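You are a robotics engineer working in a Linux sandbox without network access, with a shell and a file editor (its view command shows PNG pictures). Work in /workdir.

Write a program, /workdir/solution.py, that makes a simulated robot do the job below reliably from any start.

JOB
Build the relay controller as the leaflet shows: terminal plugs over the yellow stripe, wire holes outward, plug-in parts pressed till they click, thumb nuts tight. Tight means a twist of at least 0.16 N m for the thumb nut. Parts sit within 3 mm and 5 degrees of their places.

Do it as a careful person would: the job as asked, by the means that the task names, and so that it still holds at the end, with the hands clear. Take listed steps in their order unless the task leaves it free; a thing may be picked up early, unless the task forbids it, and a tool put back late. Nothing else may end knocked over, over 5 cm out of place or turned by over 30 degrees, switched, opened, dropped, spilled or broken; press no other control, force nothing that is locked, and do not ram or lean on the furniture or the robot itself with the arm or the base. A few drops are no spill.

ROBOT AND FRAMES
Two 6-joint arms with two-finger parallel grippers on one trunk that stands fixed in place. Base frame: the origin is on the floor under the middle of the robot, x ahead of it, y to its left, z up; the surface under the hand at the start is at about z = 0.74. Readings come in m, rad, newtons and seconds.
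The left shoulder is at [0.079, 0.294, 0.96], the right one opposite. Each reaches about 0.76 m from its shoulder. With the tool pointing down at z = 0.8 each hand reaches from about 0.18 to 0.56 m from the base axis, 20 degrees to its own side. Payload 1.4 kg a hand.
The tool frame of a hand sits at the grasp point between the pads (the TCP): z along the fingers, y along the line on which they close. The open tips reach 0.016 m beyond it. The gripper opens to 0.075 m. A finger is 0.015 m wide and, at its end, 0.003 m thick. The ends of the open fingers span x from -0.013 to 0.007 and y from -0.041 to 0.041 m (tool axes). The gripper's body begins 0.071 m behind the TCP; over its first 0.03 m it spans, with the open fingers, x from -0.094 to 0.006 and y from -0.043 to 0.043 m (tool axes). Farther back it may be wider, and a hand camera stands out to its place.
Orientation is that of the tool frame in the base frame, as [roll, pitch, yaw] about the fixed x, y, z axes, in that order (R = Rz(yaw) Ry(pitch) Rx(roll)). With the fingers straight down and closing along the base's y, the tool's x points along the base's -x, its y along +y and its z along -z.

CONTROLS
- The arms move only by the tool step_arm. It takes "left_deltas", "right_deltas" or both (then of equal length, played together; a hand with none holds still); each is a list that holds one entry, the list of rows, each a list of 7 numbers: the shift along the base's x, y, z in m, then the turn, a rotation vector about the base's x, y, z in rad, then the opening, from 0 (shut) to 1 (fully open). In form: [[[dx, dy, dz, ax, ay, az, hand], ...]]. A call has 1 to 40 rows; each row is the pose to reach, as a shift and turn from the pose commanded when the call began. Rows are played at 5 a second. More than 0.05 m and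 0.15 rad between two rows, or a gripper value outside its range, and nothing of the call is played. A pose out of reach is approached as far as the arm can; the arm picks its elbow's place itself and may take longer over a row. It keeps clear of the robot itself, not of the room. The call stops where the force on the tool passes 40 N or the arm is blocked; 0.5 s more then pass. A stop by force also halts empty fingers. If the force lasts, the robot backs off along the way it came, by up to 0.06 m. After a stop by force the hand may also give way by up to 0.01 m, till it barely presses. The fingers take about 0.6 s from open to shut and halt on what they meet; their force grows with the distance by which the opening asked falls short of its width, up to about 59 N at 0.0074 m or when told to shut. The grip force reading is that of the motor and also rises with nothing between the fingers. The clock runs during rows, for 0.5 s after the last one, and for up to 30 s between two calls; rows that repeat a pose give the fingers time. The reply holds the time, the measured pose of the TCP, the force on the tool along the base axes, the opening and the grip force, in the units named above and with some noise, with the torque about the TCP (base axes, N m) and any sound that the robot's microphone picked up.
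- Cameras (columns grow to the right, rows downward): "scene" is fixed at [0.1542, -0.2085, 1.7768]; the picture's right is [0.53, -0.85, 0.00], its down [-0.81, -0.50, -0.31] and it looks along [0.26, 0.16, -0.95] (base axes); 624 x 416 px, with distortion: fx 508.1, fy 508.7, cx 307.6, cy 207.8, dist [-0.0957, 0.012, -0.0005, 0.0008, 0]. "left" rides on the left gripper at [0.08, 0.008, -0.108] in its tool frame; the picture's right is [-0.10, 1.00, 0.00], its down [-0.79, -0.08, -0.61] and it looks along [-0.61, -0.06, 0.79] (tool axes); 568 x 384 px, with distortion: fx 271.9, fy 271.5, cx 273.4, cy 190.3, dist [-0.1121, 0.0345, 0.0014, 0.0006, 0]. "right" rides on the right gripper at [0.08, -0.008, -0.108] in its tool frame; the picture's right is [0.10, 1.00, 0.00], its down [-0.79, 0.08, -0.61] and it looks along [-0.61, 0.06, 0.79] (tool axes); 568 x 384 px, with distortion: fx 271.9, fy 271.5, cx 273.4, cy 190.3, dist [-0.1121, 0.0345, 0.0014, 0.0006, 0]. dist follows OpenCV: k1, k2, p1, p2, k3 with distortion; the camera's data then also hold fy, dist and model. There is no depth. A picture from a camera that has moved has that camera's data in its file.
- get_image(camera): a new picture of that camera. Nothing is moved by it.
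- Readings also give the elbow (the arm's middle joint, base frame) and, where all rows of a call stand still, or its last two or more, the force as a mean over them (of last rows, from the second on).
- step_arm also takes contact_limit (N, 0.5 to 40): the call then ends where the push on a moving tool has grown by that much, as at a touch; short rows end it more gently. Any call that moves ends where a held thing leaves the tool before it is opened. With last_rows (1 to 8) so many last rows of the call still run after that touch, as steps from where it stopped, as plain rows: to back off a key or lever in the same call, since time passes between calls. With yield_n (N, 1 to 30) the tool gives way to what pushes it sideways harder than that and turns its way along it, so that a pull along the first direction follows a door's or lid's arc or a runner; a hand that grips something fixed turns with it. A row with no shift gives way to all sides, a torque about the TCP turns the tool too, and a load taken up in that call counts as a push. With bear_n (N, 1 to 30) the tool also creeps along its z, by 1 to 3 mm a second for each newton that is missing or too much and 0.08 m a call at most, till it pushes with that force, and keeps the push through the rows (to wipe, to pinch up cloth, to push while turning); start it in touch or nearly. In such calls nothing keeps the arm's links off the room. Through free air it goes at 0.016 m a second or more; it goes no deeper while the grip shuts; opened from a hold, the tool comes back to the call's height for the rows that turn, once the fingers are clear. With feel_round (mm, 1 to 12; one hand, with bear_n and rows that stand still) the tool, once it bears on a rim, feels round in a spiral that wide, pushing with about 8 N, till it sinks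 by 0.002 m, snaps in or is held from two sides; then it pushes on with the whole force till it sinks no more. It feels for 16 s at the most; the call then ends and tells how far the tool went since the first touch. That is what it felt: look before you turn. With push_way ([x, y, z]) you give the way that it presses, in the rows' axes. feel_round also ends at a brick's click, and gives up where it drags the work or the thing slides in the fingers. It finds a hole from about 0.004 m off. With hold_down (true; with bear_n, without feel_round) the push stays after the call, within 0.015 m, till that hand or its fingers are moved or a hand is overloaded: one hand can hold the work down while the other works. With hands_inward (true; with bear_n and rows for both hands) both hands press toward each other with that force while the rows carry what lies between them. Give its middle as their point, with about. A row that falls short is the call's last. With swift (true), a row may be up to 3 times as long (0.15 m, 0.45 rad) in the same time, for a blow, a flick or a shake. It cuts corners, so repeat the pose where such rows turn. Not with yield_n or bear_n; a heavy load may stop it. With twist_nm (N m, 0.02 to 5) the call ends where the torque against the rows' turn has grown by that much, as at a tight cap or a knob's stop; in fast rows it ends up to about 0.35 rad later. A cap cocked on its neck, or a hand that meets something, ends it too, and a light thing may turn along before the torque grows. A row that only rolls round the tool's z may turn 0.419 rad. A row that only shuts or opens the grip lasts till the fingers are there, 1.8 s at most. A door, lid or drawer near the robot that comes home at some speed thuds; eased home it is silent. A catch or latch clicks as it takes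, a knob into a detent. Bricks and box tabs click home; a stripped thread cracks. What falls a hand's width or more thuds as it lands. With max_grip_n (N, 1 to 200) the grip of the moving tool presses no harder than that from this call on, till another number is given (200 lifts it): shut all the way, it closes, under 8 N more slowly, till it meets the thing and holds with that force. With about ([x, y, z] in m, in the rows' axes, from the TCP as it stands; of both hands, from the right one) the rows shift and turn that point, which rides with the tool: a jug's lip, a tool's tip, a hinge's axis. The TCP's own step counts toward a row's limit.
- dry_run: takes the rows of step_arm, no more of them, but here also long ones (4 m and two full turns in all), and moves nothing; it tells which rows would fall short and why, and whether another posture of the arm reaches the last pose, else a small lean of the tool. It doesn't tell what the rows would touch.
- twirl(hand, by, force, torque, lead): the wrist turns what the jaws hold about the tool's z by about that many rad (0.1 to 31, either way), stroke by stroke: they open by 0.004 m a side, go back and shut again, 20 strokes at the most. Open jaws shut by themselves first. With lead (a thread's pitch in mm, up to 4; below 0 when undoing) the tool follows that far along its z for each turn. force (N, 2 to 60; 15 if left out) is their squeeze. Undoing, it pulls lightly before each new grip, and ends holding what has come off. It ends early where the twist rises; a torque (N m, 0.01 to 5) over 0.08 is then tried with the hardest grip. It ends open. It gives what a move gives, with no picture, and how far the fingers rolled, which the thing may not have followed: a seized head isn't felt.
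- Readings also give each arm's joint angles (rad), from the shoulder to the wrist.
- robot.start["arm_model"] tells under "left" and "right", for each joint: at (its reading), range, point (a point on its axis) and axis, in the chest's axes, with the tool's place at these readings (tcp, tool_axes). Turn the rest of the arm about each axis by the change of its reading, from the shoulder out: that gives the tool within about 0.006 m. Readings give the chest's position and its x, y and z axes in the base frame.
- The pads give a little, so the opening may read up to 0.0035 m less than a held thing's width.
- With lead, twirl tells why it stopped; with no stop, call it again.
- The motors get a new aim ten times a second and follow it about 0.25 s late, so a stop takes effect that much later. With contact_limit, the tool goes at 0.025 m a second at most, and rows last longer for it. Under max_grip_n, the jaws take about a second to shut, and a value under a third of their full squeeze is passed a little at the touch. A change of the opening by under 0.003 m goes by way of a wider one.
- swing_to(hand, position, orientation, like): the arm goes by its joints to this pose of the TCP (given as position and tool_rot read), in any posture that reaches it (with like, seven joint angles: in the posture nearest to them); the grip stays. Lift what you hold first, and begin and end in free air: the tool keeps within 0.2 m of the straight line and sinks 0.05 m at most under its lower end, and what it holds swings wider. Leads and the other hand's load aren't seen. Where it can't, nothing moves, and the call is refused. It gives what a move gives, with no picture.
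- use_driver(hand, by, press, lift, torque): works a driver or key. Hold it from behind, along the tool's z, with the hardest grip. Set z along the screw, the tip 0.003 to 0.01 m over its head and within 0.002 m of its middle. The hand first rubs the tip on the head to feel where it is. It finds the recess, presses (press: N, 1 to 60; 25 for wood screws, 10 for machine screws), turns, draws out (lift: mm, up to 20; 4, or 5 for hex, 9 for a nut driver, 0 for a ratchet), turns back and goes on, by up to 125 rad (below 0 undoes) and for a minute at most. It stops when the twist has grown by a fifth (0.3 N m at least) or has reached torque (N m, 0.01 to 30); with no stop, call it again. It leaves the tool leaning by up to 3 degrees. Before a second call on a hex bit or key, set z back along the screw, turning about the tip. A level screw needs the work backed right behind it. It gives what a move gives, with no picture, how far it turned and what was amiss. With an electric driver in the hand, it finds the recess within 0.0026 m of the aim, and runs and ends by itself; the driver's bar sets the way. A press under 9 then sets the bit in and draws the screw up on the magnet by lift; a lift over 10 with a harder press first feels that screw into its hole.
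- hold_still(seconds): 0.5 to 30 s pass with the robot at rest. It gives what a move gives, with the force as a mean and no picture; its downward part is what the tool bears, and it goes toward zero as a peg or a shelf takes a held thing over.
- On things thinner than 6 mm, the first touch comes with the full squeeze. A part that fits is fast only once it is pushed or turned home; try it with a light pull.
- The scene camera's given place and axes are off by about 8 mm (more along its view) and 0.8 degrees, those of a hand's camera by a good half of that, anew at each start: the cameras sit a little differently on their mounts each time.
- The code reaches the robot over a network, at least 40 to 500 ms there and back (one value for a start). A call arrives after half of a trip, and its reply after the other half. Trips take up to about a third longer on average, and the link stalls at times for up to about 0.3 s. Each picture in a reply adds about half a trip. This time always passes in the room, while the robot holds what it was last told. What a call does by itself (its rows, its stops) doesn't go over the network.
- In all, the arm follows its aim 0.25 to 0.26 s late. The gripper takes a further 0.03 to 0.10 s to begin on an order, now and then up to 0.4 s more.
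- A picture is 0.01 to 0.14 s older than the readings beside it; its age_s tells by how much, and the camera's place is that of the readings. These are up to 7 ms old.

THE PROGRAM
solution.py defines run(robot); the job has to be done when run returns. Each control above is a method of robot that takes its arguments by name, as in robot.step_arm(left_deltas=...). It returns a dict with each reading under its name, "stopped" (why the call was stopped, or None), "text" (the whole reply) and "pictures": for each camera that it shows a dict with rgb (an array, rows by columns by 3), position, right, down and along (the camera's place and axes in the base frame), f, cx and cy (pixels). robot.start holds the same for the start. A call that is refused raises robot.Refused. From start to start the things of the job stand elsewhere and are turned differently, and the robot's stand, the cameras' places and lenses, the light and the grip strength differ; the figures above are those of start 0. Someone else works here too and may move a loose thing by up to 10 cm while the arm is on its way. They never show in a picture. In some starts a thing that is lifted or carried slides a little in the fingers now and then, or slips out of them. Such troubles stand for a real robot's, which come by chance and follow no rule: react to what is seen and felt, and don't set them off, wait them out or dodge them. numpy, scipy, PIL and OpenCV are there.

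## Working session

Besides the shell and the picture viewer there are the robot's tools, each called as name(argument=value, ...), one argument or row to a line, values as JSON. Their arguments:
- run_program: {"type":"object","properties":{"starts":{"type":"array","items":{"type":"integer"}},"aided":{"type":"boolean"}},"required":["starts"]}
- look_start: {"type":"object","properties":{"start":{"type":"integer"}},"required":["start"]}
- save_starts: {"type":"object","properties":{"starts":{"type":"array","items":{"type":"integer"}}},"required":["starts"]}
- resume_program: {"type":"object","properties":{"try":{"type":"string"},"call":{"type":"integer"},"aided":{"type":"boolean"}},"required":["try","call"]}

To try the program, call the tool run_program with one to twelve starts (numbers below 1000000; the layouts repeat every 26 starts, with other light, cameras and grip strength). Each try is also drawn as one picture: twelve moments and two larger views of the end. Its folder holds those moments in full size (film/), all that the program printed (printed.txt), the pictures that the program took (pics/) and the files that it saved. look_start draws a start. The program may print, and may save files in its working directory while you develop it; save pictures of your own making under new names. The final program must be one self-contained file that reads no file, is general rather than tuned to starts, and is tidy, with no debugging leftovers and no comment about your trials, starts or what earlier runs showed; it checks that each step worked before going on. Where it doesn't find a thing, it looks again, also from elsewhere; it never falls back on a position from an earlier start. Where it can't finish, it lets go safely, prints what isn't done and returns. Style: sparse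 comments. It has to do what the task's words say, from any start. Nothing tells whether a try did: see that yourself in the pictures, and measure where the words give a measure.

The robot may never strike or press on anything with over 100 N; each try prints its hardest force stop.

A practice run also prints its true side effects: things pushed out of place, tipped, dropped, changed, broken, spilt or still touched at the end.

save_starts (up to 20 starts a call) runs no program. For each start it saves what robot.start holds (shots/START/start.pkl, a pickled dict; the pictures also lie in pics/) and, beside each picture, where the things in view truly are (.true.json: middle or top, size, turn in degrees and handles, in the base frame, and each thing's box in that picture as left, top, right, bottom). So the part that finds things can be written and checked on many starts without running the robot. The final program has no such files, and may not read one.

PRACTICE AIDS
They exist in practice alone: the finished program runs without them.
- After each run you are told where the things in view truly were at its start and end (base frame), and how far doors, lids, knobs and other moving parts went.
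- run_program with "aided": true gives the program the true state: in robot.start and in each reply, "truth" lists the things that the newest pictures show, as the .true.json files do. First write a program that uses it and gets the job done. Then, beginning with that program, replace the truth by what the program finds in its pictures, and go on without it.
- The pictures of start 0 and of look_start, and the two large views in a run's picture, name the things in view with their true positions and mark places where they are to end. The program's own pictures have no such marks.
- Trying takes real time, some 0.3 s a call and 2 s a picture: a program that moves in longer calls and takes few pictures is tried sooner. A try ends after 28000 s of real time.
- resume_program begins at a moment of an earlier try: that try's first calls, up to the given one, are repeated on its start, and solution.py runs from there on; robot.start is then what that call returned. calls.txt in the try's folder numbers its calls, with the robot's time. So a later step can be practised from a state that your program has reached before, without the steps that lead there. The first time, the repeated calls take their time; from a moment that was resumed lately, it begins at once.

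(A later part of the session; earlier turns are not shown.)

```bash
cd /workdir; cat src/70_job.py
```

```text
# ---------------------------------------------------------------- handling parts

SQUEEZE = 45
HARDEST = 200
STEP = 5 * DEG
# A nut runs freely for this angle at least. The twist that is read includes the wrist's friction.
FREE_RUN = 1750 * DEG
TIGHT = 0.42
NUT_LIFT = 0.009
SINKING = spread((1e-5, 1e-5, 0.003), 1e-4)


def spot(bench, arm, part, resting=True):
    """Brings a part's pose up to date from where the hand is; False if it should show and doesn't.

    A resting part's height is known, so what is amiss there is put down to the hand. Any other can only sink."""
    kind, shot = part.kind, bench.look(arm)
    others = neighbours([bench.fixture, *bench.things(part)], part.centre)
    doubt = spread((0.002, 0.002, 0.001 if shot.sure else 0.003), (1e-4, 1e-4, 0.15)) if resting else SINKING
    T, rating = kind.track(shot, part.T, (6, 3, 2) if shot.sure else (12, 6, 3, 2), doubt, others)
    trace('track', shot.share, rating, mmdeg(offset_of(T, part.T)))
    if rating > 0.15:
        amiss = resting * (part.T[2, 3] - T[2, 3])
        part.T, arm.tool = raised(T, amiss), raised(arm.tool, amiss)
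    return rating > 0.15 or shot.sees(apply(part.T, kind.paint.points), others).mean() < 0.4


def pose_in_hand(grip, shot, T, grounded, caution):
    """A held part may have stayed, shifted along the ground, slid down or swung; gives the likeliest pose and its rating."""
    kind, across, pivot = grip.part.kind, shot.tool[:3, 1], shot.tool @ TO_PINCH
    ahead = unit(np.cross(across, EZ))
    up = np.cross(ahead, across)
    axes, turns = np.kron(np.eye(2), np.column_stack([ahead, across, up])), (0.2 if grip.wedged else 0.004, 0.03, 0.01)
    shifted, slid, free = (axes @ spread(np.array(d) * MM, turns) @ axes.T for d in ((2, 1, 0.1), (0.1, 0.5, 2), (2, 1, 2)))
    usual = shifted if grounded else slid
    guesses = [(1, np.eye(4), usual),
               *((0.85 if grounded else 0.65, pose(p=a * MM * ahead), shifted) for a in (-9, -6, -3, 3, 6, 9)),
               *((0.55 if grounded else 0.85, pose(p=-a * MM * up), slid) for a in (3, 6, 9, 12)),
               *((0.5, pivot @ turn(1, a * DEG) @ inv(pivot), usual) for a in (-36, -24, -12, 12, 24, 36))]
    fits = [(odds, *kind.track(shot, move @ T, (5, 3, 2), doubt)) for odds, move, doubt in guesses]
    fits = [(min(odds, 0.6) if found[2, 3] > T[2, 3] + 0.002 else odds, found, rating) for odds, found, rating in fits]
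    odds, found, rating = max(fits, key=lambda fit: fit[0] ** caution * (fit[2] + 0.1))
    return (found, rating) if odds > 0.8 else kind.track(shot, found, (3, 2), free)


def sense(bench, grip, grounded=False, caution=2):
    """Looks how a held part sits in the fingers."""
    arm, kind, height = grip.arm, grip.part.kind, grip.T[2, 3]
    if not grip.holding:
        raise Mishap(f"the {kind.name} isn't in the fingers")
    shot = bench.look(arm, [(kind.shape, grip.T)])
    T, rating = pose_in_hand(grip, shot, raised(grip.T, grounded * (height - grip.T[2, 3])), grounded, caution)
    trace('sense', shot.share, rating, grounded, mmdeg(offset_of(inv(arm.tool) @ T, inv(grip.hold))), T)
    grip.hold = inv(T) @ arm.tool
    arm.load = apply(inv(grip.hold), np.vstack([kind.paint.points, kind.shape.corners]))


def straddle(bench, grip):
    """Brings the open fingers down round a part."""
    arm, part, kind = grip.arm, grip.part, grip.part.kind
    tool = part.T @ grip.hold
    depth = apply(part.T, kind.paint.points)[:, 2].max() - apply(tool, gripper_probes(grip.span))[:, 2].min()
    tried_before = any(norm(T[:3, 3] - tool[:3, 3]) < 0.02 for other in bench.arms for T in other.setbacks)
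    arm.opening = grip.span + 2 * grip.gap
    bench.go(arm, arm.above(tool, depth + 0.018))
    if not spot(bench, arm, part) and not tried_before:
        raise Mishap(f"the {kind.name} isn't where it was")
    drift = np.zeros(3)
    for _ in range(3):
        tool = part.T @ grip.hold
        down = arm.lifted(arm.joints(pose(p=-drift) @ tool), depth + 0.01)[::-1]
        arm.follow(np.vstack([arm.q, down]), 0.15)
        miss = apply(arm.tool, PINCH) - apply(tool, PINCH)
        trace('down', miss @ tool[:3, :3] * 1e3)
        if miss[2] < 0.005 and norm(miss) < 0.007:
            break
        if arm.adrift:
            raise Mishap(f"the {arm.hand} arm can't get down to the {kind.name}")
        drift += np.clip(0.7 * miss * (1, 1, 0), -0.004, 0.004)
        arm.follow(arm.lifted(arm.q, 0.015), 0.3)
        spot(bench, arm, part)
    else:
        raise Mishap(f"the fingers don't get round the {kind.name}")
    spot(bench, arm, part)
    for _ in range(3):
        tool = part.T @ grip.hold
        miss = (apply(arm.tool, PINCH) - apply(tool, PINCH)) @ tool[:3, :3]
        trace('miss', miss * 1e3)
        if (abs(miss) < (0.002, 0.003, 0.002)).all():
            break
        arm.glide(tool, 0.04)


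def pick(bench, grip):
    arm, part, kind = grip.arm, grip.part, grip.part.kind
    straddle(bench, grip)
    arm.pinch(HARDEST if kind.large else SQUEEZE)
    if grip.wedged:
        trace('wedged', arm.width * 1e3)
        arm.grip(grip.span + 2 * RELEASE_GAP)
        arm.pinch(SQUEEZE)
    trace('gripped', arm.width * 1e3, grip.span * 1e3)
    seat = inv(arm.tool) @ part.T
    across = unit(EY - seat[:3, 2] * seat[1, 2]) if kind.round and grip.axis < 2 else seat[:3, grip.axis]
    pinch = apply(seat, kind.pinch if grip.axis < 2 else kind.shape.centre)
    squaring = pose(rotation(np.cross(across * np.sign(across[1]), EY)), pinch * (1, 0, 1)) @ pose(p=-pinch)
    grip.hold, bench.grip = inv(squaring @ seat), grip
    bench.parts.remove(part)
    arm.heard = ""
    sense(bench, grip, grounded=True)


def hand_back(bench, T):
    """Notes that the held part now rests in this pose."""
    grip, bench.grip = bench.grip, None
    grip.arm.load, grip.part.T = np.zeros((0, 3)), T
    bench.parts.append(grip.part)


def release(bench, grip, T):
    hand_back(bench, T)
    grip.arm.grip(grip.span + 2 * RELEASE_GAP)
    grip.arm.follow(grip.arm.lifted(grip.arm.q, 0.02), 0.2)


def set_down(bench, grip, T, rest):
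    arm = grip.arm
    bench.go(arm, arm.above(T @ grip.hold, 0.022))
    sense(bench, grip)
    arm.glide(raised(T, -0.003) @ grip.hold, 0.1)
    trace('set', mmdeg(offset_of(grip.T, T)))
    release(bench, grip, rest)


def put_by(bench, grip):
    """Lowers a held part onto whatever is under it."""
    drop = bench.terrain().clearance(grip.T, grip.part.kind.paint.points, 0)
    grip.arm.glide(raised(grip.arm.tool, -max(drop, 0)))
    release(bench, grip, grip.T)


def engaged(grip, entry):
    """Whether a held part is so near its mate that it may be caught on it."""
    return norm(grip.T[:2, 3] - entry[:2, 3]) < 0.007 and grip.T[2, 3] < entry[2, 3] + 0.004


def stays(grip, way, lift):
    """Tries with a light pull, up and then aside, whether a held part is caught on its stud."""
    arm = grip.arm
    before = arm.tool
    above = raised(before, lift)
    pulled = pose(p=0.011 * unit(way * (1, 1, 0))) @ above
    arm.follow(np.vstack([arm.q, arm.joints(np.array([above, pulled]))]), 0.1)
    share = norm(arm.tool[:3, 3] - before[:3, 3]) / np.hypot(0.011, lift)
    trace('stays', share, (arm.tool[:3, 3] - before[:3, 3]) * 1e3, (pulled[:3, 3] - before[:3, 3]) * 1e3, arm.width * 1e3, arm.heard)
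    if not grip.holding:
        raise Mishap(f"the {grip.part.kind.name} has slipped out")
    if share < 0.55:
        arm.glide(before, 0.1)
    return share < 0.55


def dives(bench, grip, entry):
    """Lowers a held part onto its mate time after time, each time where it most likely fits; yields where it lands."""
    arm = grip.arm
    if engaged(grip, entry):
        yield grip.T[:3, 3] - entry[:3, 3]
    bench.go(arm, arm.above(entry @ grip.hold, 0.018))
    sense(bench, grip)
    spots = np.mgrid[-14:15, -14:15, :1][..., 0].transpose(1, 2, 0) * 0.5 * MM
    belief, drift = (1 + (norm(spots) / 0.002) ** 2) ** -2, np.zeros(3)
    for attempt in range(9):
        best = spots.reshape(-1, 3)[ndimage.gaussian_filter(belief, 2).argmax()]
        target = pose(p=best - drift) @ entry
        if attempt:
            arm.follow(arm.lifted(arm.q, max(entry[2, 3] - grip.T[2, 3], 0) + 0.008), 0.2)
            sense(bench, grip, caution=2 if attempt < 2 else 1)
        if joint_margin(arm.calibration.joints(target @ grip.hold)) < -0.03 or (grip.wedged and abs(grip.hold[2, 1]) > 0.06):
            return
        if arm.adrift:
            arm.regain(bench.terrain())
        arm.settle(raised(target, 0.007) @ grip.hold)
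        if not attempt:
            sense(bench, grip)
        trace('over', mmdeg(offset_of(grip.T, target)))
        arm.follow(np.vstack([arm.q, arm.joints(np.array([raised(target, z) @ grip.hold for z in (0.004, -0.009)]))]), 0.06)
        landed = grip.T[:3, 3] - entry[:3, 3]
        trace('dive', attempt, best[:2] * 1e3, drift[:2] * 1e3, landed * 1e3)
        if not grip.holding:
            raise Mishap(f"the {grip.part.kind.name} has slipped out")
        yield landed
        landed = landed * (1, 1, 0)
        belief *= 1 - 0.85 * np.exp(-(norm(spots - landed) / 0.0017) ** 4)
        drift += np.clip(landed - best, -0.004, 0.004) / min(attempt + 1.5, 3)


def lower(bench, grip, goal):
    """Slides a part down its studs; False if it jams or has gone down beside them."""
    arm, pushes, height = grip.arm, [12, 8, 5], grip.T[2, 3] - goal[2, 3]
    for z in np.linspace(height, -0.004, 2 + int(abs(height) / 0.02))[1:]:
        target = raised(goal, z)
        arm.glide(target @ grip.hold)
        trace('lowered', mmdeg(offset_of(grip.T, goal)))
        while pushes and grip.holding and grip.T[2, 3] > target[2, 3] + 0.006:
            arm.push(pushes.pop(), grip.T[:3, 3])
            arm.settle(target @ grip.hold)
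            trace('pushed', mmdeg(offset_of(grip.T, goal)))
        if grip.T[2, 3] > target[2, 3] + 0.01 or not grip.holding:
            break
    sense(bench, grip, caution=1)
    miss = grip.T[:3, 3] - goal[:3, 3]
    if grip.part.kind.large:
        return norm(miss[:2]) < 0.0045 and miss[2] < 0.004
    return norm(miss[:2]) < 0.006 and miss[2] < 0.012 and stays(grip, miss, 0.003)


def press(bench, grip, goal):
    """Presses a part into its socket, harder each time, till it clicks or is seen to be home."""
    for newtons in (10, 17, 24, 30):
        grip.arm.push(newtons, grip.T[:3, 3])
        trace('press', newtons, mmdeg(offset_of(grip.T, goal)), grip.arm.heard)
        if grip.arm.clicked:
            return True
        sense(bench, grip)
    return norm(grip.T[:3, 3] - goal[:3, 3]) < 0.0025


def stroke_of(arm, place, hold):
    """The longest run of a nut's poses, turning clockwise, that the arm can follow with this hold."""
    poses = pose(p=place) @ turn(2, -np.arange(0, 4 * np.pi, STEP))
    runs, count = ndimage.label(arm.strain(poses @ hold) < 1.7)
    return poses[runs == 1 + np.bincount(runs)[1:].argmax()] if count else poses[:0]


def screw(bench, arm, tools, speed, newtons):
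    """Turns the nut in the fingers along these poses, bit by bit once it may seat; True if it gets tight."""
    place = apply(tools[0], PINCH)
    stud = norm(STUDS - place[:2]).argmin()
    while len(tools):
        count = int(max((FREE_RUN - bench.turned[stud]) / STEP, np.interp(bench.twists[stud], (0.15, TIGHT), (9, 2))))
        aims = arm.paced(np.vstack([arm.q, arm.joints(tools[:count])]), speed)
        bench.turned[stud] += len(tools[:count]) * STEP
        tools = tools[count:]
        if not arm.play(aims + [arm.bearing(q, -newtons * EZ, place) for q in aims], swift=True):
            arm.setbacks.append(arm.tool)
            raise Mishap(f"the turn was cut short: {arm.stopped}")
        trace('screw', count * 5, int(bench.turned[stud] / DEG), arm.width * 1e3, arm.twist, (inverse(arm.hand, arm.aim) - arm.q)[5], arm.heard)
        bench.twists[stud] = max(bench.twists[stud], arm.twist)
        if arm.twist > TIGHT:
            arm.call("hold_still", seconds=0.5)
            if arm.twist > 0.85 * TIGHT:
                return True
    return False


def start_nut(bench, grip, entry, landed):
    """Gives a nut that has found its stud a first turn; True if the thread has caught."""
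    arm = grip.arm
    if landed[2] > -0.0007 and norm(landed[:2]) > 0.0013 and not stays(grip, entry[:3, 3], NUT_LIFT):
        return False
    tools = stroke_of(arm, np.r_[entry[:2, 3], grip.T[2, 3]], grip.hold) @ grip.hold
    if len(tools):
        screw(bench, arm, tools[norm(offset_of(tools, arm.tool)[:, 3:]).argmin():], 1.0, 3)
    return stays(grip, entry[:3, 3], NUT_LIFT)


def tighten(bench, arm, part):
    """Runs a started nut down, stroke by stroke."""
    tilts = np.array([0, 10, -10, 20, -20]) * DEG
    holds = tool_pose(0.0115 * EZ, 0, tilts) @ inv(TO_PINCH)
    hold = max(holds, key=lambda hold: len(stroke_of(arm, part.T[:3, 3], hold)) - 30 * abs(hold[2, 0]))
    length = len(stroke_of(arm, part.T[:3, 3], hold))
    for stroke in range(int(2 * FREE_RUN / (length * STEP)) if length > 5 else 0):
        tools = stroke_of(arm, part.T[:3, 3], hold) @ hold
        arm.grip(0.044)
        back = tools[norm(offset_of(tools, arm.tool)[:, 3:]).argmin()::-1]
        arm.follow(np.vstack([arm.q, arm.joints(raised(back, 0.001))]), 2.2, swift=True)
        if stroke % 2 == 0 and not spot(bench, arm, part, resting=False):
            break
        trace('back', length * 5, mmdeg(offset_of(arm.tool, tools[0])), part.T[2, 3] * 1e3)
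        arm.grip(0, max_grip_n=HARDEST)
        if arm.adrift or abs(arm.width - NUT.spans[0]) > 0.005:
            break
        if screw(bench, arm, raised(tools, arm.tool[2, 3] - tools[0, 2, 3]), 2.0, 1):
            arm.grip(0.044)
            if part.T[2, 3] < STACK_Z[NUT] + 0.004:
                return
    raise Mishap("the thumb nut doesn't run down")


def shows_in_place(bench, arm, part):
    others = neighbours([bench.fixture, *bench.things(part)], part.centre)

    def shows(shot):
        rating = part.kind.track(shot, part.T, (3, 2), spread(0.001, 0.02), others)[1]
        trace('confirm', part.kind.name, rating)
        return rating > 0.3

    return shows(bench.look(arm)) or any(map(shows, bench.survey(part.centre[None], 2, (), part)))


def fit(bench, grip, goal):
    """Brings a held part home; False if it is still in the fingers."""
    arm, part, kind = grip.arm, grip.part, grip.part.kind
    plugs_in = kind.name in SOCKETS
    entry = raised(goal, RIM_Z - SEAT_Z if plugs_in else STUD_TOP - goal[2, 3])
    if kind is NUT:
        entry = [*stroke_of(arm, entry[:3, 3], grip.hold), entry][0]
    for landed in dives(bench, grip, entry):
        if kind is NUT:
            if start_nut(bench, grip, entry, landed):
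                hand_back(bench, pose(p=np.r_[goal[:2, 3], np.clip(grip.T[2, 3], goal[2, 3], STUD_TOP - 0.002)]))
                tighten(bench, arm, part)
                part.T, part.fitted = goal, True
                return True
        elif plugs_in:
            if (arm.clicked or landed[2] < -0.003) and press(bench, grip, goal):
                release(bench, grip, goal)
                part.fitted = True
                return True
        elif landed[2] < -0.006 and lower(bench, grip, goal):
            release(bench, grip, goal)
            part.fitted = not kind.large or shows_in_place(bench, arm, part)
            return True
    return False


# ---------------------------------------------------------------- the job

def open_goals(bench, kind):
    if kind.name in SOCKETS:
        goals = [shift(x * MM, y * MM, BOARD_Z + SEAT_Z) for x, y in SOCKETS[kind.name]]
    else:
        goals = [shift(x, y, STACK_Z[kind]) for x, y in ([(0, 0)] if kind.large else STUDS)]
    return [T for T in goals if all(norm(T[:2, 3] - part.T[:2, 3]) > 0.01 for part in bench.fitted(kind))]


def seek(bench, kind):
    """Looks for missing parts round the place where one was lost, or else over the whole table."""
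    place, bench.lost = bench.lost, None
    points = TABLE_AREA if place is None else TABLE_AREA[np.argsort(norm((TABLE_AREA - place)[:, :2]))[:45]]
    shots = bench.survey(points, 16 if place is None else 4)
    bench.search([kind], shots, points, [raised(goal, 0.003) for goal in open_goals(bench, kind)])
    trace('sought', kind.name, place, *[part.T for part in bench.loose(kind)])


def fetch(bench, kind):
    plan = Plan(bench, kind, open_goals(bench, kind))
    part = min(bench.loose(kind), key=lambda part: plan.taking(part).cost)
    if not bench.inspect(part):
        return
    for goal in open_goals(bench, kind) if kind.reversible else ():
        if norm(part.T[:3, 3] - goal[:3, 3]) < 0.002:
            part.T = goal
            part.fitted = shows_in_place(bench, bench.busy, part)
    if part.fitted:
        return
    grip = plan.taking(part)
    if grip.hold is None:
        raise Mishap(f"the fingers can't get at the {kind.name}")
    tool = part.T @ grip.hold
    trace('====', kind.name, grip.arm.hand, grip.cost, grip.gap, part.T, tool)
    try:
        pick(bench, grip)
    except Mishap:
        grip.arm.setbacks.append(tool)
        raise


def deliver(bench, grip):
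    kind = grip.part.kind
    plan = Plan(bench, kind, open_goals(bench, kind))
    goal, cost = plan.fitting(grip.arm, grip.hold, grip.span, bench.terrain())
    T, rest, detour = plan.leaving(grip)
    misses = norm(offset_of(plan.goals, grip.T) * (1, 1, 0, 0.02, 0.02, 0.02))
    if misses.min() < 0.007:
        goal, cost = plan.goals[misses.argmin()], 0
    trace('goal', goal, cost, T, detour)
    if goal is not None and cost <= detour and grip.tries < 2:
        grip.tries += 1
        try:
            if fit(bench, grip, goal):
                return
        except Mishap:
            grip.arm.setbacks.append(goal @ grip.hold)
            raise
    grip.tries += 2
    if kind is NUT and misses.min() < 0.007 and stays(grip, goal[:3, 3], NUT_LIFT):
        release(bench, grip, grip.T)
    elif T is None or grip.tries > 6:
        put_by(bench, grip)
    else:
        set_down(bench, grip, T, rest)


def recover(bench):
    """Notes a part that has left the fingers, and frees empty fingers."""
    grip, arm = bench.grip, bench.busy
    if grip and not grip.holding:
        bench.grip, bench.lost, arm.load = None, grip.T[:3, 3], np.zeros((0, 3))
    if arm and not bench.grip and arm.opening == 0:
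        arm.grip(arm.width + 0.012)


def advance(bench, kind):
    """Takes the next step with the parts of this kind."""
    try:
        recover(bench)
        if bench.grip:
            deliver(bench, bench.grip)
        elif bench.lost is not None or not bench.loose(kind):
            seek(bench, kind)
        else:
            fetch(bench, kind)
    except (Mishap, ValueError) as mishap:
        bench.note(mishap)


def withdraw(bench):
    """Sets down what is still held and takes the hands clear."""
    for _ in range(6):
        try:
            recover(bench)
            if bench.grip:
                bench.grip.tries += 2
                deliver(bench, bench.grip)
            bench.park()
            return
        except Mishap as mishap:
            bench.note(mishap)
    print("Not done: taking the hands clear")


def build(bench):
    """Fits the parts kind by kind, and doesn't build on over one that is missing."""
    for kind in ORDER:
        for _ in range(10 * kind.count + 30):
            if open_goals(bench, kind):
                advance(bench, kind)
        if open_goals(bench, kind):
            return


def run(robot):
    try:
        bench = Bench(robot)
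        bench.take_stock()
    except Mishap as mishap:
        print(f"Not done: the whole job, as {mishap}")
        return
    trace('stock', len(bench.parts))
    build(bench)
    trace('end', len(bench.survey(np.array([[0, 0, 0.05]]), 2)) if not bench.grip else 0)
    withdraw(bench)
    missing = ", ".join(f"{len(open_goals(bench, kind))} x {kind.name}" for kind in ORDER if open_goals(bench, kind))
    print(f"Not done: {missing} (last trouble: {bench.trouble})" if missing else "The controller is built.")
```

```bash
cd /workdir; cat src/40_arm.py src/55_bench.py
```

```text
# ---------------------------------------------------------------- the arms

class Arm:
    """One arm with its camera. Poses are in the mat's frame, but for aim and reading, which are the motors' own."""

    FRICTION = np.array([5, 13, 10, 7, 7, 7]) * 1e-3
    # Balls round the hand, its camera and the line of sight, and the x and z of the trunk's upper front edge.
    BULK = np.array([(x, side * y, z, radius) for side in (1, -1) for x, y, z, radius in (
        (110, 5, -126, 23), (70, 0, -95, 22), (-89, 56, -60, 36), (4, 60, -58, 33), (-13, 35, -25, 49), (-32, 0, -184, 65))]) * MM
    TRUNK = np.array([0.132, 0.855])
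    STIFFNESS = np.array([80, 80, 80, 10, 10, 10])
    SHAKE = np.array([-1.5, 1.55, -1.45, 1.3, -1.2, 1.05, -0.9, 0])

    def __init__(self, robot, hand, site):
        self.robot, self.hand, self.heard, self.stops = robot, hand, "", []
        self.take(robot.start)
        self.aim, self.adrift, self.setbacks = self.reading, False, []
        self.opening, self.load, self.trim = FULL_OPENING, np.zeros((0, 3)), np.eye(4)
        self.calibration = Calibration(hand, site)
        picture = robot.start["pictures"][hand]
        self.camera = HandCamera(self.calibration, inv(self.reading) @ Shot(picture).T)
        self.camera.find_mount([picture])
        self.rest = inverse(hand, tool_pose([0.27, 0.47 * SIDE[hand], 0.98], 0.4 * SIDE[hand]))

    def take(self, reply):
        hand, side = self.hand, SIDE[self.hand]
        self.reading = pose(Rotation.from_euler("xyz", reply[hand + "_tool_rot"]).as_matrix(), reply[hand + "_position"])
        a = reply[hand + "_joint angles"]
        angles = [-side * a[0], a[1], a[3] - np.pi / 2, a[4], side * (a[5] - np.pi / 2), -side * a[6]]
        self.q = (angles + inverse(hand, self.reading)) / 2
        self.width, self.twist = reply[hand + "_grip_width"], reply[hand + "_moment"][2]
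        self.text, earlier = reply["text"].lower(), self.stops
        self.stops = re.findall(r"stops so far: ([1-9]\d*)", self.text)
        self.stopped = reply.get("stopped") or ("a stop between calls" if self.stops != earlier else None)
        self.heard += "".join(line for line in self.text.splitlines() if line.startswith("heard"))

    @property
    def clicked(self):
        return "snap" in self.heard or "click" in self.heard

    @property
    def tool(self):
        return self.calibration.tool(self.q) @ self.trim

    @tool.setter
    def tool(self, T):
        self.trim = inv(self.calibration.tool(self.q)) @ T

    def joints(self, T):
        return feasible(self.calibration.joints(T @ inv(self.trim)))

    def above(self, T, height):
        return self.lifted(feasible(self.calibration.joints(T)), height)[-1]

    def room(self, q):
        """Roughly how far the hand stays from the trunk."""
        T = forward(self.hand, q)
        gaps = self.BULK[:, :3] @ np.swapaxes(T[..., :3:2, :3], -1, -2) + T[..., None, :3:2, 3] - self.TRUNK
        return (norm(np.maximum(gaps, 0)) - self.BULK[:, 3]).min(-1)

    def strain(self, T):
        """A cost for tool poses that grows toward the arm's limits and near poses that failed; infinite beyond reach."""
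        q = self.calibration.joints(T)
        margin = np.minimum(joint_margin(q), np.minimum(0.04 + 6 * self.room(q), 0.5 * (q[..., 2] - Q_LOW[2])))
        cost = np.interp(margin, (0.03, 0.12, 0.35, 1), (2, 0.6, 0.1, 0), np.inf)
        for failed in self.setbacks:
            cost = cost + 2 * np.exp(-((T - failed) ** 2 / (0.2, 0.2, 0.2, 0.03 ** 2)).sum((-1, -2)))
        return cost

    def allows(self, path):
        """Asks the robot whether a path keeps clear of its own body."""
        path = path[np.unique(np.linspace(0, len(path) - 1, 36).astype(int))]
        rows = np.c_[offset_of(forward(self.hand, path), self.aim), np.full(len(path), self.opening / FULL_OPENING)]
        for before, row in zip(rows[:, 3:6], rows[1:, 3:6]):
            if norm(row - before) > np.pi:
                row -= 2 * np.pi * unit(row)
        try:
            return "fall short" not in self.robot.dry_run(**{self.hand + "_deltas": [rows.tolist()]})["text"]
        except self.robot.Refused:
            return False

    @staticmethod
    def arc(start, goal, bulge):
        share = np.linspace(0, 1, 2 + int((abs(goal - start).max() + bulge / 2) / 0.03))[:, None]
        return start + share * (goal - start) + bulge * np.sqrt(share * (1 - share)) * [0, 0.5, -0.7, 0.1, 0, 0]

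    @staticmethod
    def row_lengths(starts, ends):
        steps = offset_of(ends, starts)
        return np.maximum(norm(steps[:, :3]) / 0.047, norm(steps[:, 3:]) / 0.142)

    def call(self, name, **arguments):
        try:
            self.take(getattr(self.robot, name)(**arguments))
        except self.robot.Refused as refusal:
            raise Mishap(f"the robot refused: {refusal}") from None

    def play(self, aims, **options):
        """Plays aims for the joints as rows; False if the call was cut short."""
        poses = forward(self.hand, feasible(np.array(aims)))
        starts = np.concatenate([[self.aim], poses[:-1]])
        counts = 1 + (self.row_lengths(starts, poses) / (3.1 if options.get("swift") else 1.04)).astype(int)
        poses = np.array([blend(A, B, (k + 1) / n) for A, B, n in zip(starts, poses, counts) for k in range(n)])
        for some in np.array_split(poses, 1 + (len(poses) - 1) // 40):
            rows = np.c_[offset_of(some, self.aim), np.full(len(some), self.opening / FULL_OPENING)]
            self.call("step_arm", **{self.hand + "_deltas": [rows.tolist()]}, **options)
            if self.stopped or "out of reach" in self.text or "robot's body" in self.text:
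                trace("CUT", self.stopped, self.text[-200:].replace(chr(10), ' '))
                self.aim, self.adrift = self.reading, True
                return False
            self.aim = some[-1]
        return True

    def paced(self, path, speed):
        """Aims along a path that start and end gently, and lead by as much as friction holds the joints back."""
        poses = forward(self.hand, path)
        steps = np.maximum(self.row_lengths(poses[:-1], poses[1:]), abs(np.diff(path[:, 2])) / 0.16)
        way = np.r_[0, np.cumsum(steps + 1e-9)]
        for n in itertools.count(1):
            paces = np.minimum(speed, 0.4 * np.minimum(np.arange(n, 0, -1), np.arange(n) + 1))
            if paces.sum() >= way[-1]:
                break
        stations = np.cumsum(paces) * way[-1] / paces.sum()
        aims, lead = np.column_stack([np.interp(stations, way, a) for a in path.T]), 0
        for k, step in enumerate(np.diff(aims, axis=0, prepend=path[:1])):
            lead = np.clip(lead + 4 * step, -self.FRICTION, self.FRICTION)
            aims[k] += 0.85 * lead
        return aims

    def follow(self, path, speed=1.0, **options):
        return self.play(self.paced(path, speed), **options)

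    def lifted(self, q, height):
        """A path straight up, or back from the shoulder where the arm is stretched."""
        n = 1 + int(height / 0.015)
        path = [q]
        for _ in range(n):
            T = forward(self.hand, path[-1])
            up = inverse(self.hand, raised(T, height / n))
            if joint_margin(up) < min(0.03, joint_margin(q)):
                up = path[-1] - np.eye(6)[1] * height / n / norm((T[:3, 3] - shoulder(self.hand))[:2])
            path.append(up)

    def route(self, start, goal, terrain, bulge):
        probes = np.vstack([gripper_probes(max(self.width, self.opening)), self.load])
        ends = self.calibration.tool(np.array([start, goal]))[:, 2, 3]
        for height in np.arange(ends.min(), 0.3 + ends.max(), 0.012):
            up, down = (self.lifted(q, max(height - z, 0)) for q, z in zip((start, goal), ends))
            across = self.arc(up[-1], down[-1], bulge)
            if terrain.clearance(self.calibration.tool(across), probes, 0.014).min() > 0.02:
                break
        return np.vstack([up, across, down[::-1]])

    def travel(self, goal, terrain, speed=1.0):
        """Goes to these joint angles over everything that is in the way."""
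        if self.adrift:
            self.regain(terrain)
        self.trim = np.eye(4)
        for bulge in (0, 0.5, 1.0):
            path = self.route(self.q, goal, terrain, bulge)
            if self.allows(path):
                break
        else:
            if self.room(goal) < self.room(self.q):
                raise Mishap(f"the trunk is in the {self.hand} arm's way")
        if not self.follow(path, speed):
            raise Mishap(f"the {self.hand} arm was held up: {self.stopped}")

    def regain(self, terrain):
        """Rises to free air and sets the aim anew, since a stop leaves it unknown."""
        low = 0.02 - terrain.clearance(self.tool, np.vstack([gripper_probes(self.width), self.load]), 0.01)
        if low > 0:
            self.follow(self.lifted(self.q, low + 0.008), 0.6)
        if self.room(self.q) < 0.02:
            self.glide(shift(0.012, 0, 0) @ self.tool)
        q = np.clip(self.q, Q_LOW + 0.04, Q_HIGH - 0.04)
        T, side = forward(self.hand, q), SIDE[self.hand]
        like = [-side * q[0], q[1], 0, q[2] + np.pi / 2, q[3], side * q[4] + np.pi / 2, -side * q[5]]
        self.call("swing_to", hand=self.hand, position=T[:3, 3].tolist(), like=[float(a) for a in like],
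                  orientation=Rotation.from_matrix(T[:3, :3]).as_euler("xyz").tolist())
        self.aim, self.adrift = T, False

    def line(self, T):
        start = self.tool
        return np.vstack([self.q, self.joints(np.array([blend(start, T, k / 8) for k in range(1, 9)]))])

    def glide(self, T, speed=0.15):
        return self.follow(self.line(T), speed)

    def settle(self, T):
        """Goes to a pose close by, in free air, and shakes the friction out of the joints."""
        path = self.line(T)
        return self.play(np.vstack([self.paced(path, 0.3), path[-1] + self.SHAKE[:, None] * self.FRICTION]))

    def bearing(self, q, force, point):
        """How far the aims have to lead the joints for such a force at this point."""
        J = lever(point - self.calibration.tool(q)[:3, 3]) @ self.calibration.joint_slopes(q)
        return force @ J[:3] / self.STIFFNESS

    def push(self, newtons, point):
        """Presses straight down on what the hand touches, rocking it a little, and eases off again."""
        down = np.array([0.3, 0.6, 0.85, 1, 1, 1, 1, 1, 0.6, 0.25, 0.08])
        rock = np.zeros((len(down), 2))
        rock[3:7] = (0.1, 0), (-0.1, 0), (0, 0.1), (0, -0.1)
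        return self.play(self.q + self.bearing(self.q, newtons * np.c_[rock, -down], point))

    def grip(self, opening, **options):
        self.opening = min(opening, FULL_OPENING)
        return self.play([self.q] * (4 if opening == 0 else 2), **options)

    def pinch(self, newtons):
        """Shuts the fingers gently till they come to rest, and then with this force."""
        for _ in range(4):
            before = self.width
            self.grip(0, max_grip_n=6)
            if before - self.width < 0.002:
                break
        self.grip(0, max_grip_n=newtons)

    def picture(self):
        """A picture taken once the arm has come to rest."""
        for _ in range(5):
            picture, before = self.robot.get_image(camera=self.hand)["pictures"][self.hand], self.reading
            self.reading = Shot(picture).T @ inv(self.camera.nominal)
            self.q = inverse(self.hand, self.reading)
            if norm(self.reading[:3, 3] - before[:3, 3]) < 0.0025:
                break
        return picture


# ---------------------------------------------------------------- keeping track of the table

TABLE_AREA = np.array([(x, y, 0.005) for x in np.arange(-0.13, 0.38, 0.035) for y in np.arange(-0.51, 0.52, 0.035)
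                       if x < 0.3 or abs(y) > 0.15])


class Outlooks:
    """The postures from which an arm can look over the table."""

    def __init__(self, arm, terrain):
        bearing, out, z, roll, tilt = (a.ravel() for a in np.meshgrid(
            np.arange(-70, 41, 11) * DEG * SIDE[arm.hand], np.arange(0.24, 0.62, 0.05), (0.083, 0.12, 0.2),
            np.arange(-105, 106, 30) * DEG, np.array([-20, 0, 25]) * DEG))
        T = tool_pose(np.zeros(3), bearing + roll, tilt)
        T[:, :2, 3] = np.c_[out * np.cos(bearing), out * np.sin(bearing)] + shoulder(arm.hand)[:2]
        T = inv(arm.calibration.site) @ T
        T[:, 2, 3] = z
        T = T[arm.strain(T) < 1.2]
        self.tools = T[terrain.clearance(T, gripper_probes(FULL_OPENING)[::7], 0.03) > 0.03]
        self.cameras = self.tools @ arm.camera.mount
        self.frame = Shot(arm.robot.start["pictures"][arm.hand])
        self.frame.blocked = ndimage.maximum_filter(gripper_mask(self.frame, arm.camera.mount, FULL_OPENING), 31)

    def quality(self, points):
        out = np.zeros((len(self.tools), len(points)), np.float32)
        for k, point in enumerate(points):
            ray = point - self.cameras[:, :3, 3]
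            uv = self.frame.pixels(np.einsum("ni,nij->nj", ray, self.cameras[:, :3, :3]))
            out[:, k] = (self.frame.shows(uv, 18 if len(points) > 1 else 45) * np.interp(norm(ray), (0.15, 0.33, 0.65), (1, 0.7, 0))
                         * np.interp(-unit(ray)[:, 2], (0.4, 0.65, 0.85, 1), (0, 1, 1, 0.7)))
        return out

    def unhidden(self, point, terrain):
        line = point + np.arange(0.015, 0.13, 0.006)[:, None, None] * unit(self.cameras[:, :3, 3] - point)
        return (line[..., 2] > terrain.height(line)).all(0)


class Bench:
    """What is known of the things on the table, and the looking that keeps it up to date."""

    def __init__(self, robot):
        site = find_site(robot.start["pictures"])
        self.arms = [Arm(robot, hand, site) for hand in HANDS]
        self.parts, self.terrains = [], {}
        self.turned, self.twists = np.zeros((2, len(STUDS)))
        self.busy = self.grip = self.lost = self.trouble = None
        self.whim, self.phantoms = np.random.default_rng(0), []
        self.fixture = (FIXTURE, np.eye(4))
        self.floor = Terrain([self.fixture])
        self.leaflets = [(LEAFLET, shift(0.25, y, TABLE_Z) @ turn(1, -LEAFLET_SLOPE)) for y in (-0.07, 0.08)]
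        self.fixed = Terrain(self.leaflets, self.floor)
        for arm in self.arms:
            arm.camera.locate(robot.start["pictures"][arm.hand], arm.q, arm.width, [self.fixture], [])
            arm.travel(arm.rest, self.fixed)
        self.outlooks = [Outlooks(arm, self.fixed) for arm in self.arms]

    def things(self, but=None):
        return [(part.kind.shape, part.T) for part in self.parts if part is not but]

    def fitted(self, kind):
        return [part for part in self.parts if part.kind is kind and part.fitted]

    def loose(self, kind):
        return [part for part in self.parts if part.kind is kind and not part.fitted]

    def terrain(self, but=None):
        key = b"".join(T.tobytes() for _, T in self.things(but))
        if key not in self.terrains:
            self.terrains = dict(list(self.terrains.items())[-1:] + [(key, Terrain(self.things(but), self.fixed))])
        return self.terrains[key]

    def ground(self, kind):
        """What a loose part of this kind may lie on."""
        ground = Terrain([(p.kind.shape, p.T) for p in self.parts if p.kind.large and not kind.large], self.floor)
        ground.heights[:] = ndimage.grey_opening(ground.heights, 3)
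        return ground

    def note(self, mishap):
        trace('MISHAP', mishap)
        self.trouble = str(mishap)
        for arm in self.arms:
            arm.adrift = True

    def park(self):
        if self.busy:
            self.busy.travel(self.busy.rest, self.terrain())
        self.busy = None

    def go(self, arm, q, speed=1.0):
        if arm is not self.busy:
            self.park()
            arm.adrift = True
        self.busy = arm
        arm.travel(q, self.terrain(), speed)

    def look(self, arm, held=()):
        """Takes a picture, and from it the tool's true pose."""
        scenery = [self.fixture] + [(BOARD.shape, part.T) for part in self.fitted(BOARD)]
        others = [thing for thing in self.things() if thing[1] is not scenery[-1][1]]
        shot = arm.camera.locate(arm.picture(), arm.q, arm.width, scenery, [*others, *held], arm.trim)
        arm.tool = shot.tool
        return shot

    def survey(self, points, count, earlier=(), part=None):
        """Pictures of these points from several sides; of all at once if they belong to one part."""
        quality = np.vstack([outlooks.quality(points) for outlooks in self.outlooks])
        eyes = np.vstack([outlooks.cameras[:, :3, 3] for outlooks in self.outlooks])
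        options = [(arm, T) for arm, outlooks in zip(self.arms, self.outlooks) for T in outlooks.tools]
        side = np.array([SIDE[arm.hand] for arm, _ in options])
        appeal = self.whim.uniform(0.85, 1, len(options))
        if part:
            quality = quality.mean(1, keepdims=True) ** 2
            appeal *= 0.1 + np.concatenate([outlooks.unhidden(points[0], self.terrain(part)) for outlooks in self.outlooks])
            appeal *= 1 + 0.3 * side * (SIDE[self.busy.hand] if self.busy else 0)
        for shot in earlier:
            appeal *= np.minimum(norm(eyes - shot.eye) / 0.2, 1)
        need, chosen = np.ones(quality.shape[1]), []
        while len(chosen) < count and appeal.any():
            k = (quality @ need * appeal).argmax()
            appeal[k] = 0
            if self.terrain().clearance(options[k][1], gripper_probes(FULL_OPENING), 0.02) > 0.02:
                chosen.append(options[k])
                need *= 1 - 0.75 * quality[k]
                appeal *= np.minimum(norm(eyes - eyes[k]) / (0.2 if part else 0.08), 1)
        shots = []
        for arm in sorted(self.arms, key=lambda arm: arm is not self.busy):
            postures = [arm.calibration.joints(T) for owner, T in chosen if owner is arm]
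            while postures:
                arm.opening, q = FULL_OPENING, postures.pop(np.argmin(norm(np.array(postures) - arm.q)))
                try:
                    self.go(arm, q)
                    shots.append(self.look(arm))
                except Mishap as mishap:
                    self.note(mishap)
        return shots

    def search(self, kinds, shots, points, hints=()):
        """Adds the missing parts of these kinds that the pictures show among these points or near these poses."""
        if not shots:
            raise Mishap("the hands can't get to where they could look")
        low, high = points.min(0) - 0.02, points.max(0) + 0.02
        evidence = Evidence(shots, low, high, self.ground(kinds[0]), self.leaflets[0][1])
        for kind in kinds:
            missing = kind.count - len(self.loose(kind) + self.fitted(kind))
            known, ground = [self.fixture, *self.things()], self.ground(kind)
            fits = [refine(kind, shots, T, ground, neighbours(known, T[:3, 3])) for T in hints]
            fits = [(T, rating) for T, rating in fits if rating > 0.3]
            for place in evidence.places(kind, known)[:missing + 14]:
                if sum(rating > 0.5 for _, rating in fits) < missing:
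                    fits.append(identify(kind, shots, place, ground, known + self.leaflets))
                    known += [(kind.shape, T) for T, rating in fits[-1:] if rating > 0.4]
            fits.sort(key=lambda fit: -fit[1] * 0.5 ** sum(norm(fit[0][:3, 3] - place) < 0.02 for place in self.phantoms))
            for T, rating in fits:
                part = Part(kind, T)
                if missing and rating > 0.17 and all(norm(part.centre - p.centre) > 0.011 for p in self.parts):
                    self.parts.append(part)
                    missing -= 1

    def take_stock(self):
        shots = self.survey(TABLE_AREA, 16)
        self.leaflets = [(LEAFLET, find_leaflet(shots))]
        self.fixed, self.terrains = Terrain(self.leaflets, self.floor), {}
        self.outlooks = [Outlooks(arm, self.fixed) for arm in self.arms]
        self.search((BOARD, COVER, *SMALL_KINDS), shots, TABLE_AREA)

    def inspect(self, part):
        """Looks closely at a part to bring its pose up to date; False if it is gone."""
        kind, shots = part.kind, []
        others = [self.fixture, *self.leaflets, *self.things(part)]
        for count in (2, 1, 1):
            place = apply(part.T, kind.patch)
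            corners = apply(part.T, kind.shape.corners[:8 * kind.large:2])
            shots += self.survey(np.vstack([place, corners]), count, shots, part)
            T, rating = identify(kind, shots, place, self.ground(kind), others, [part.T])
            trace("inspect", kind.name, len(shots), rating, certainty(kind, shots, T, others), T)
            if rating > 0.2:
                part.T = T
            if rating < 0.08 or (rating > 0.45 and certainty(kind, shots, T, others) > 0.12):
                break
        if rating <= 0.2:
            self.parts.remove(part)
            self.lost = part.centre
            self.phantoms.append(part.T[:3, 3])
        return rating > 0.2
```

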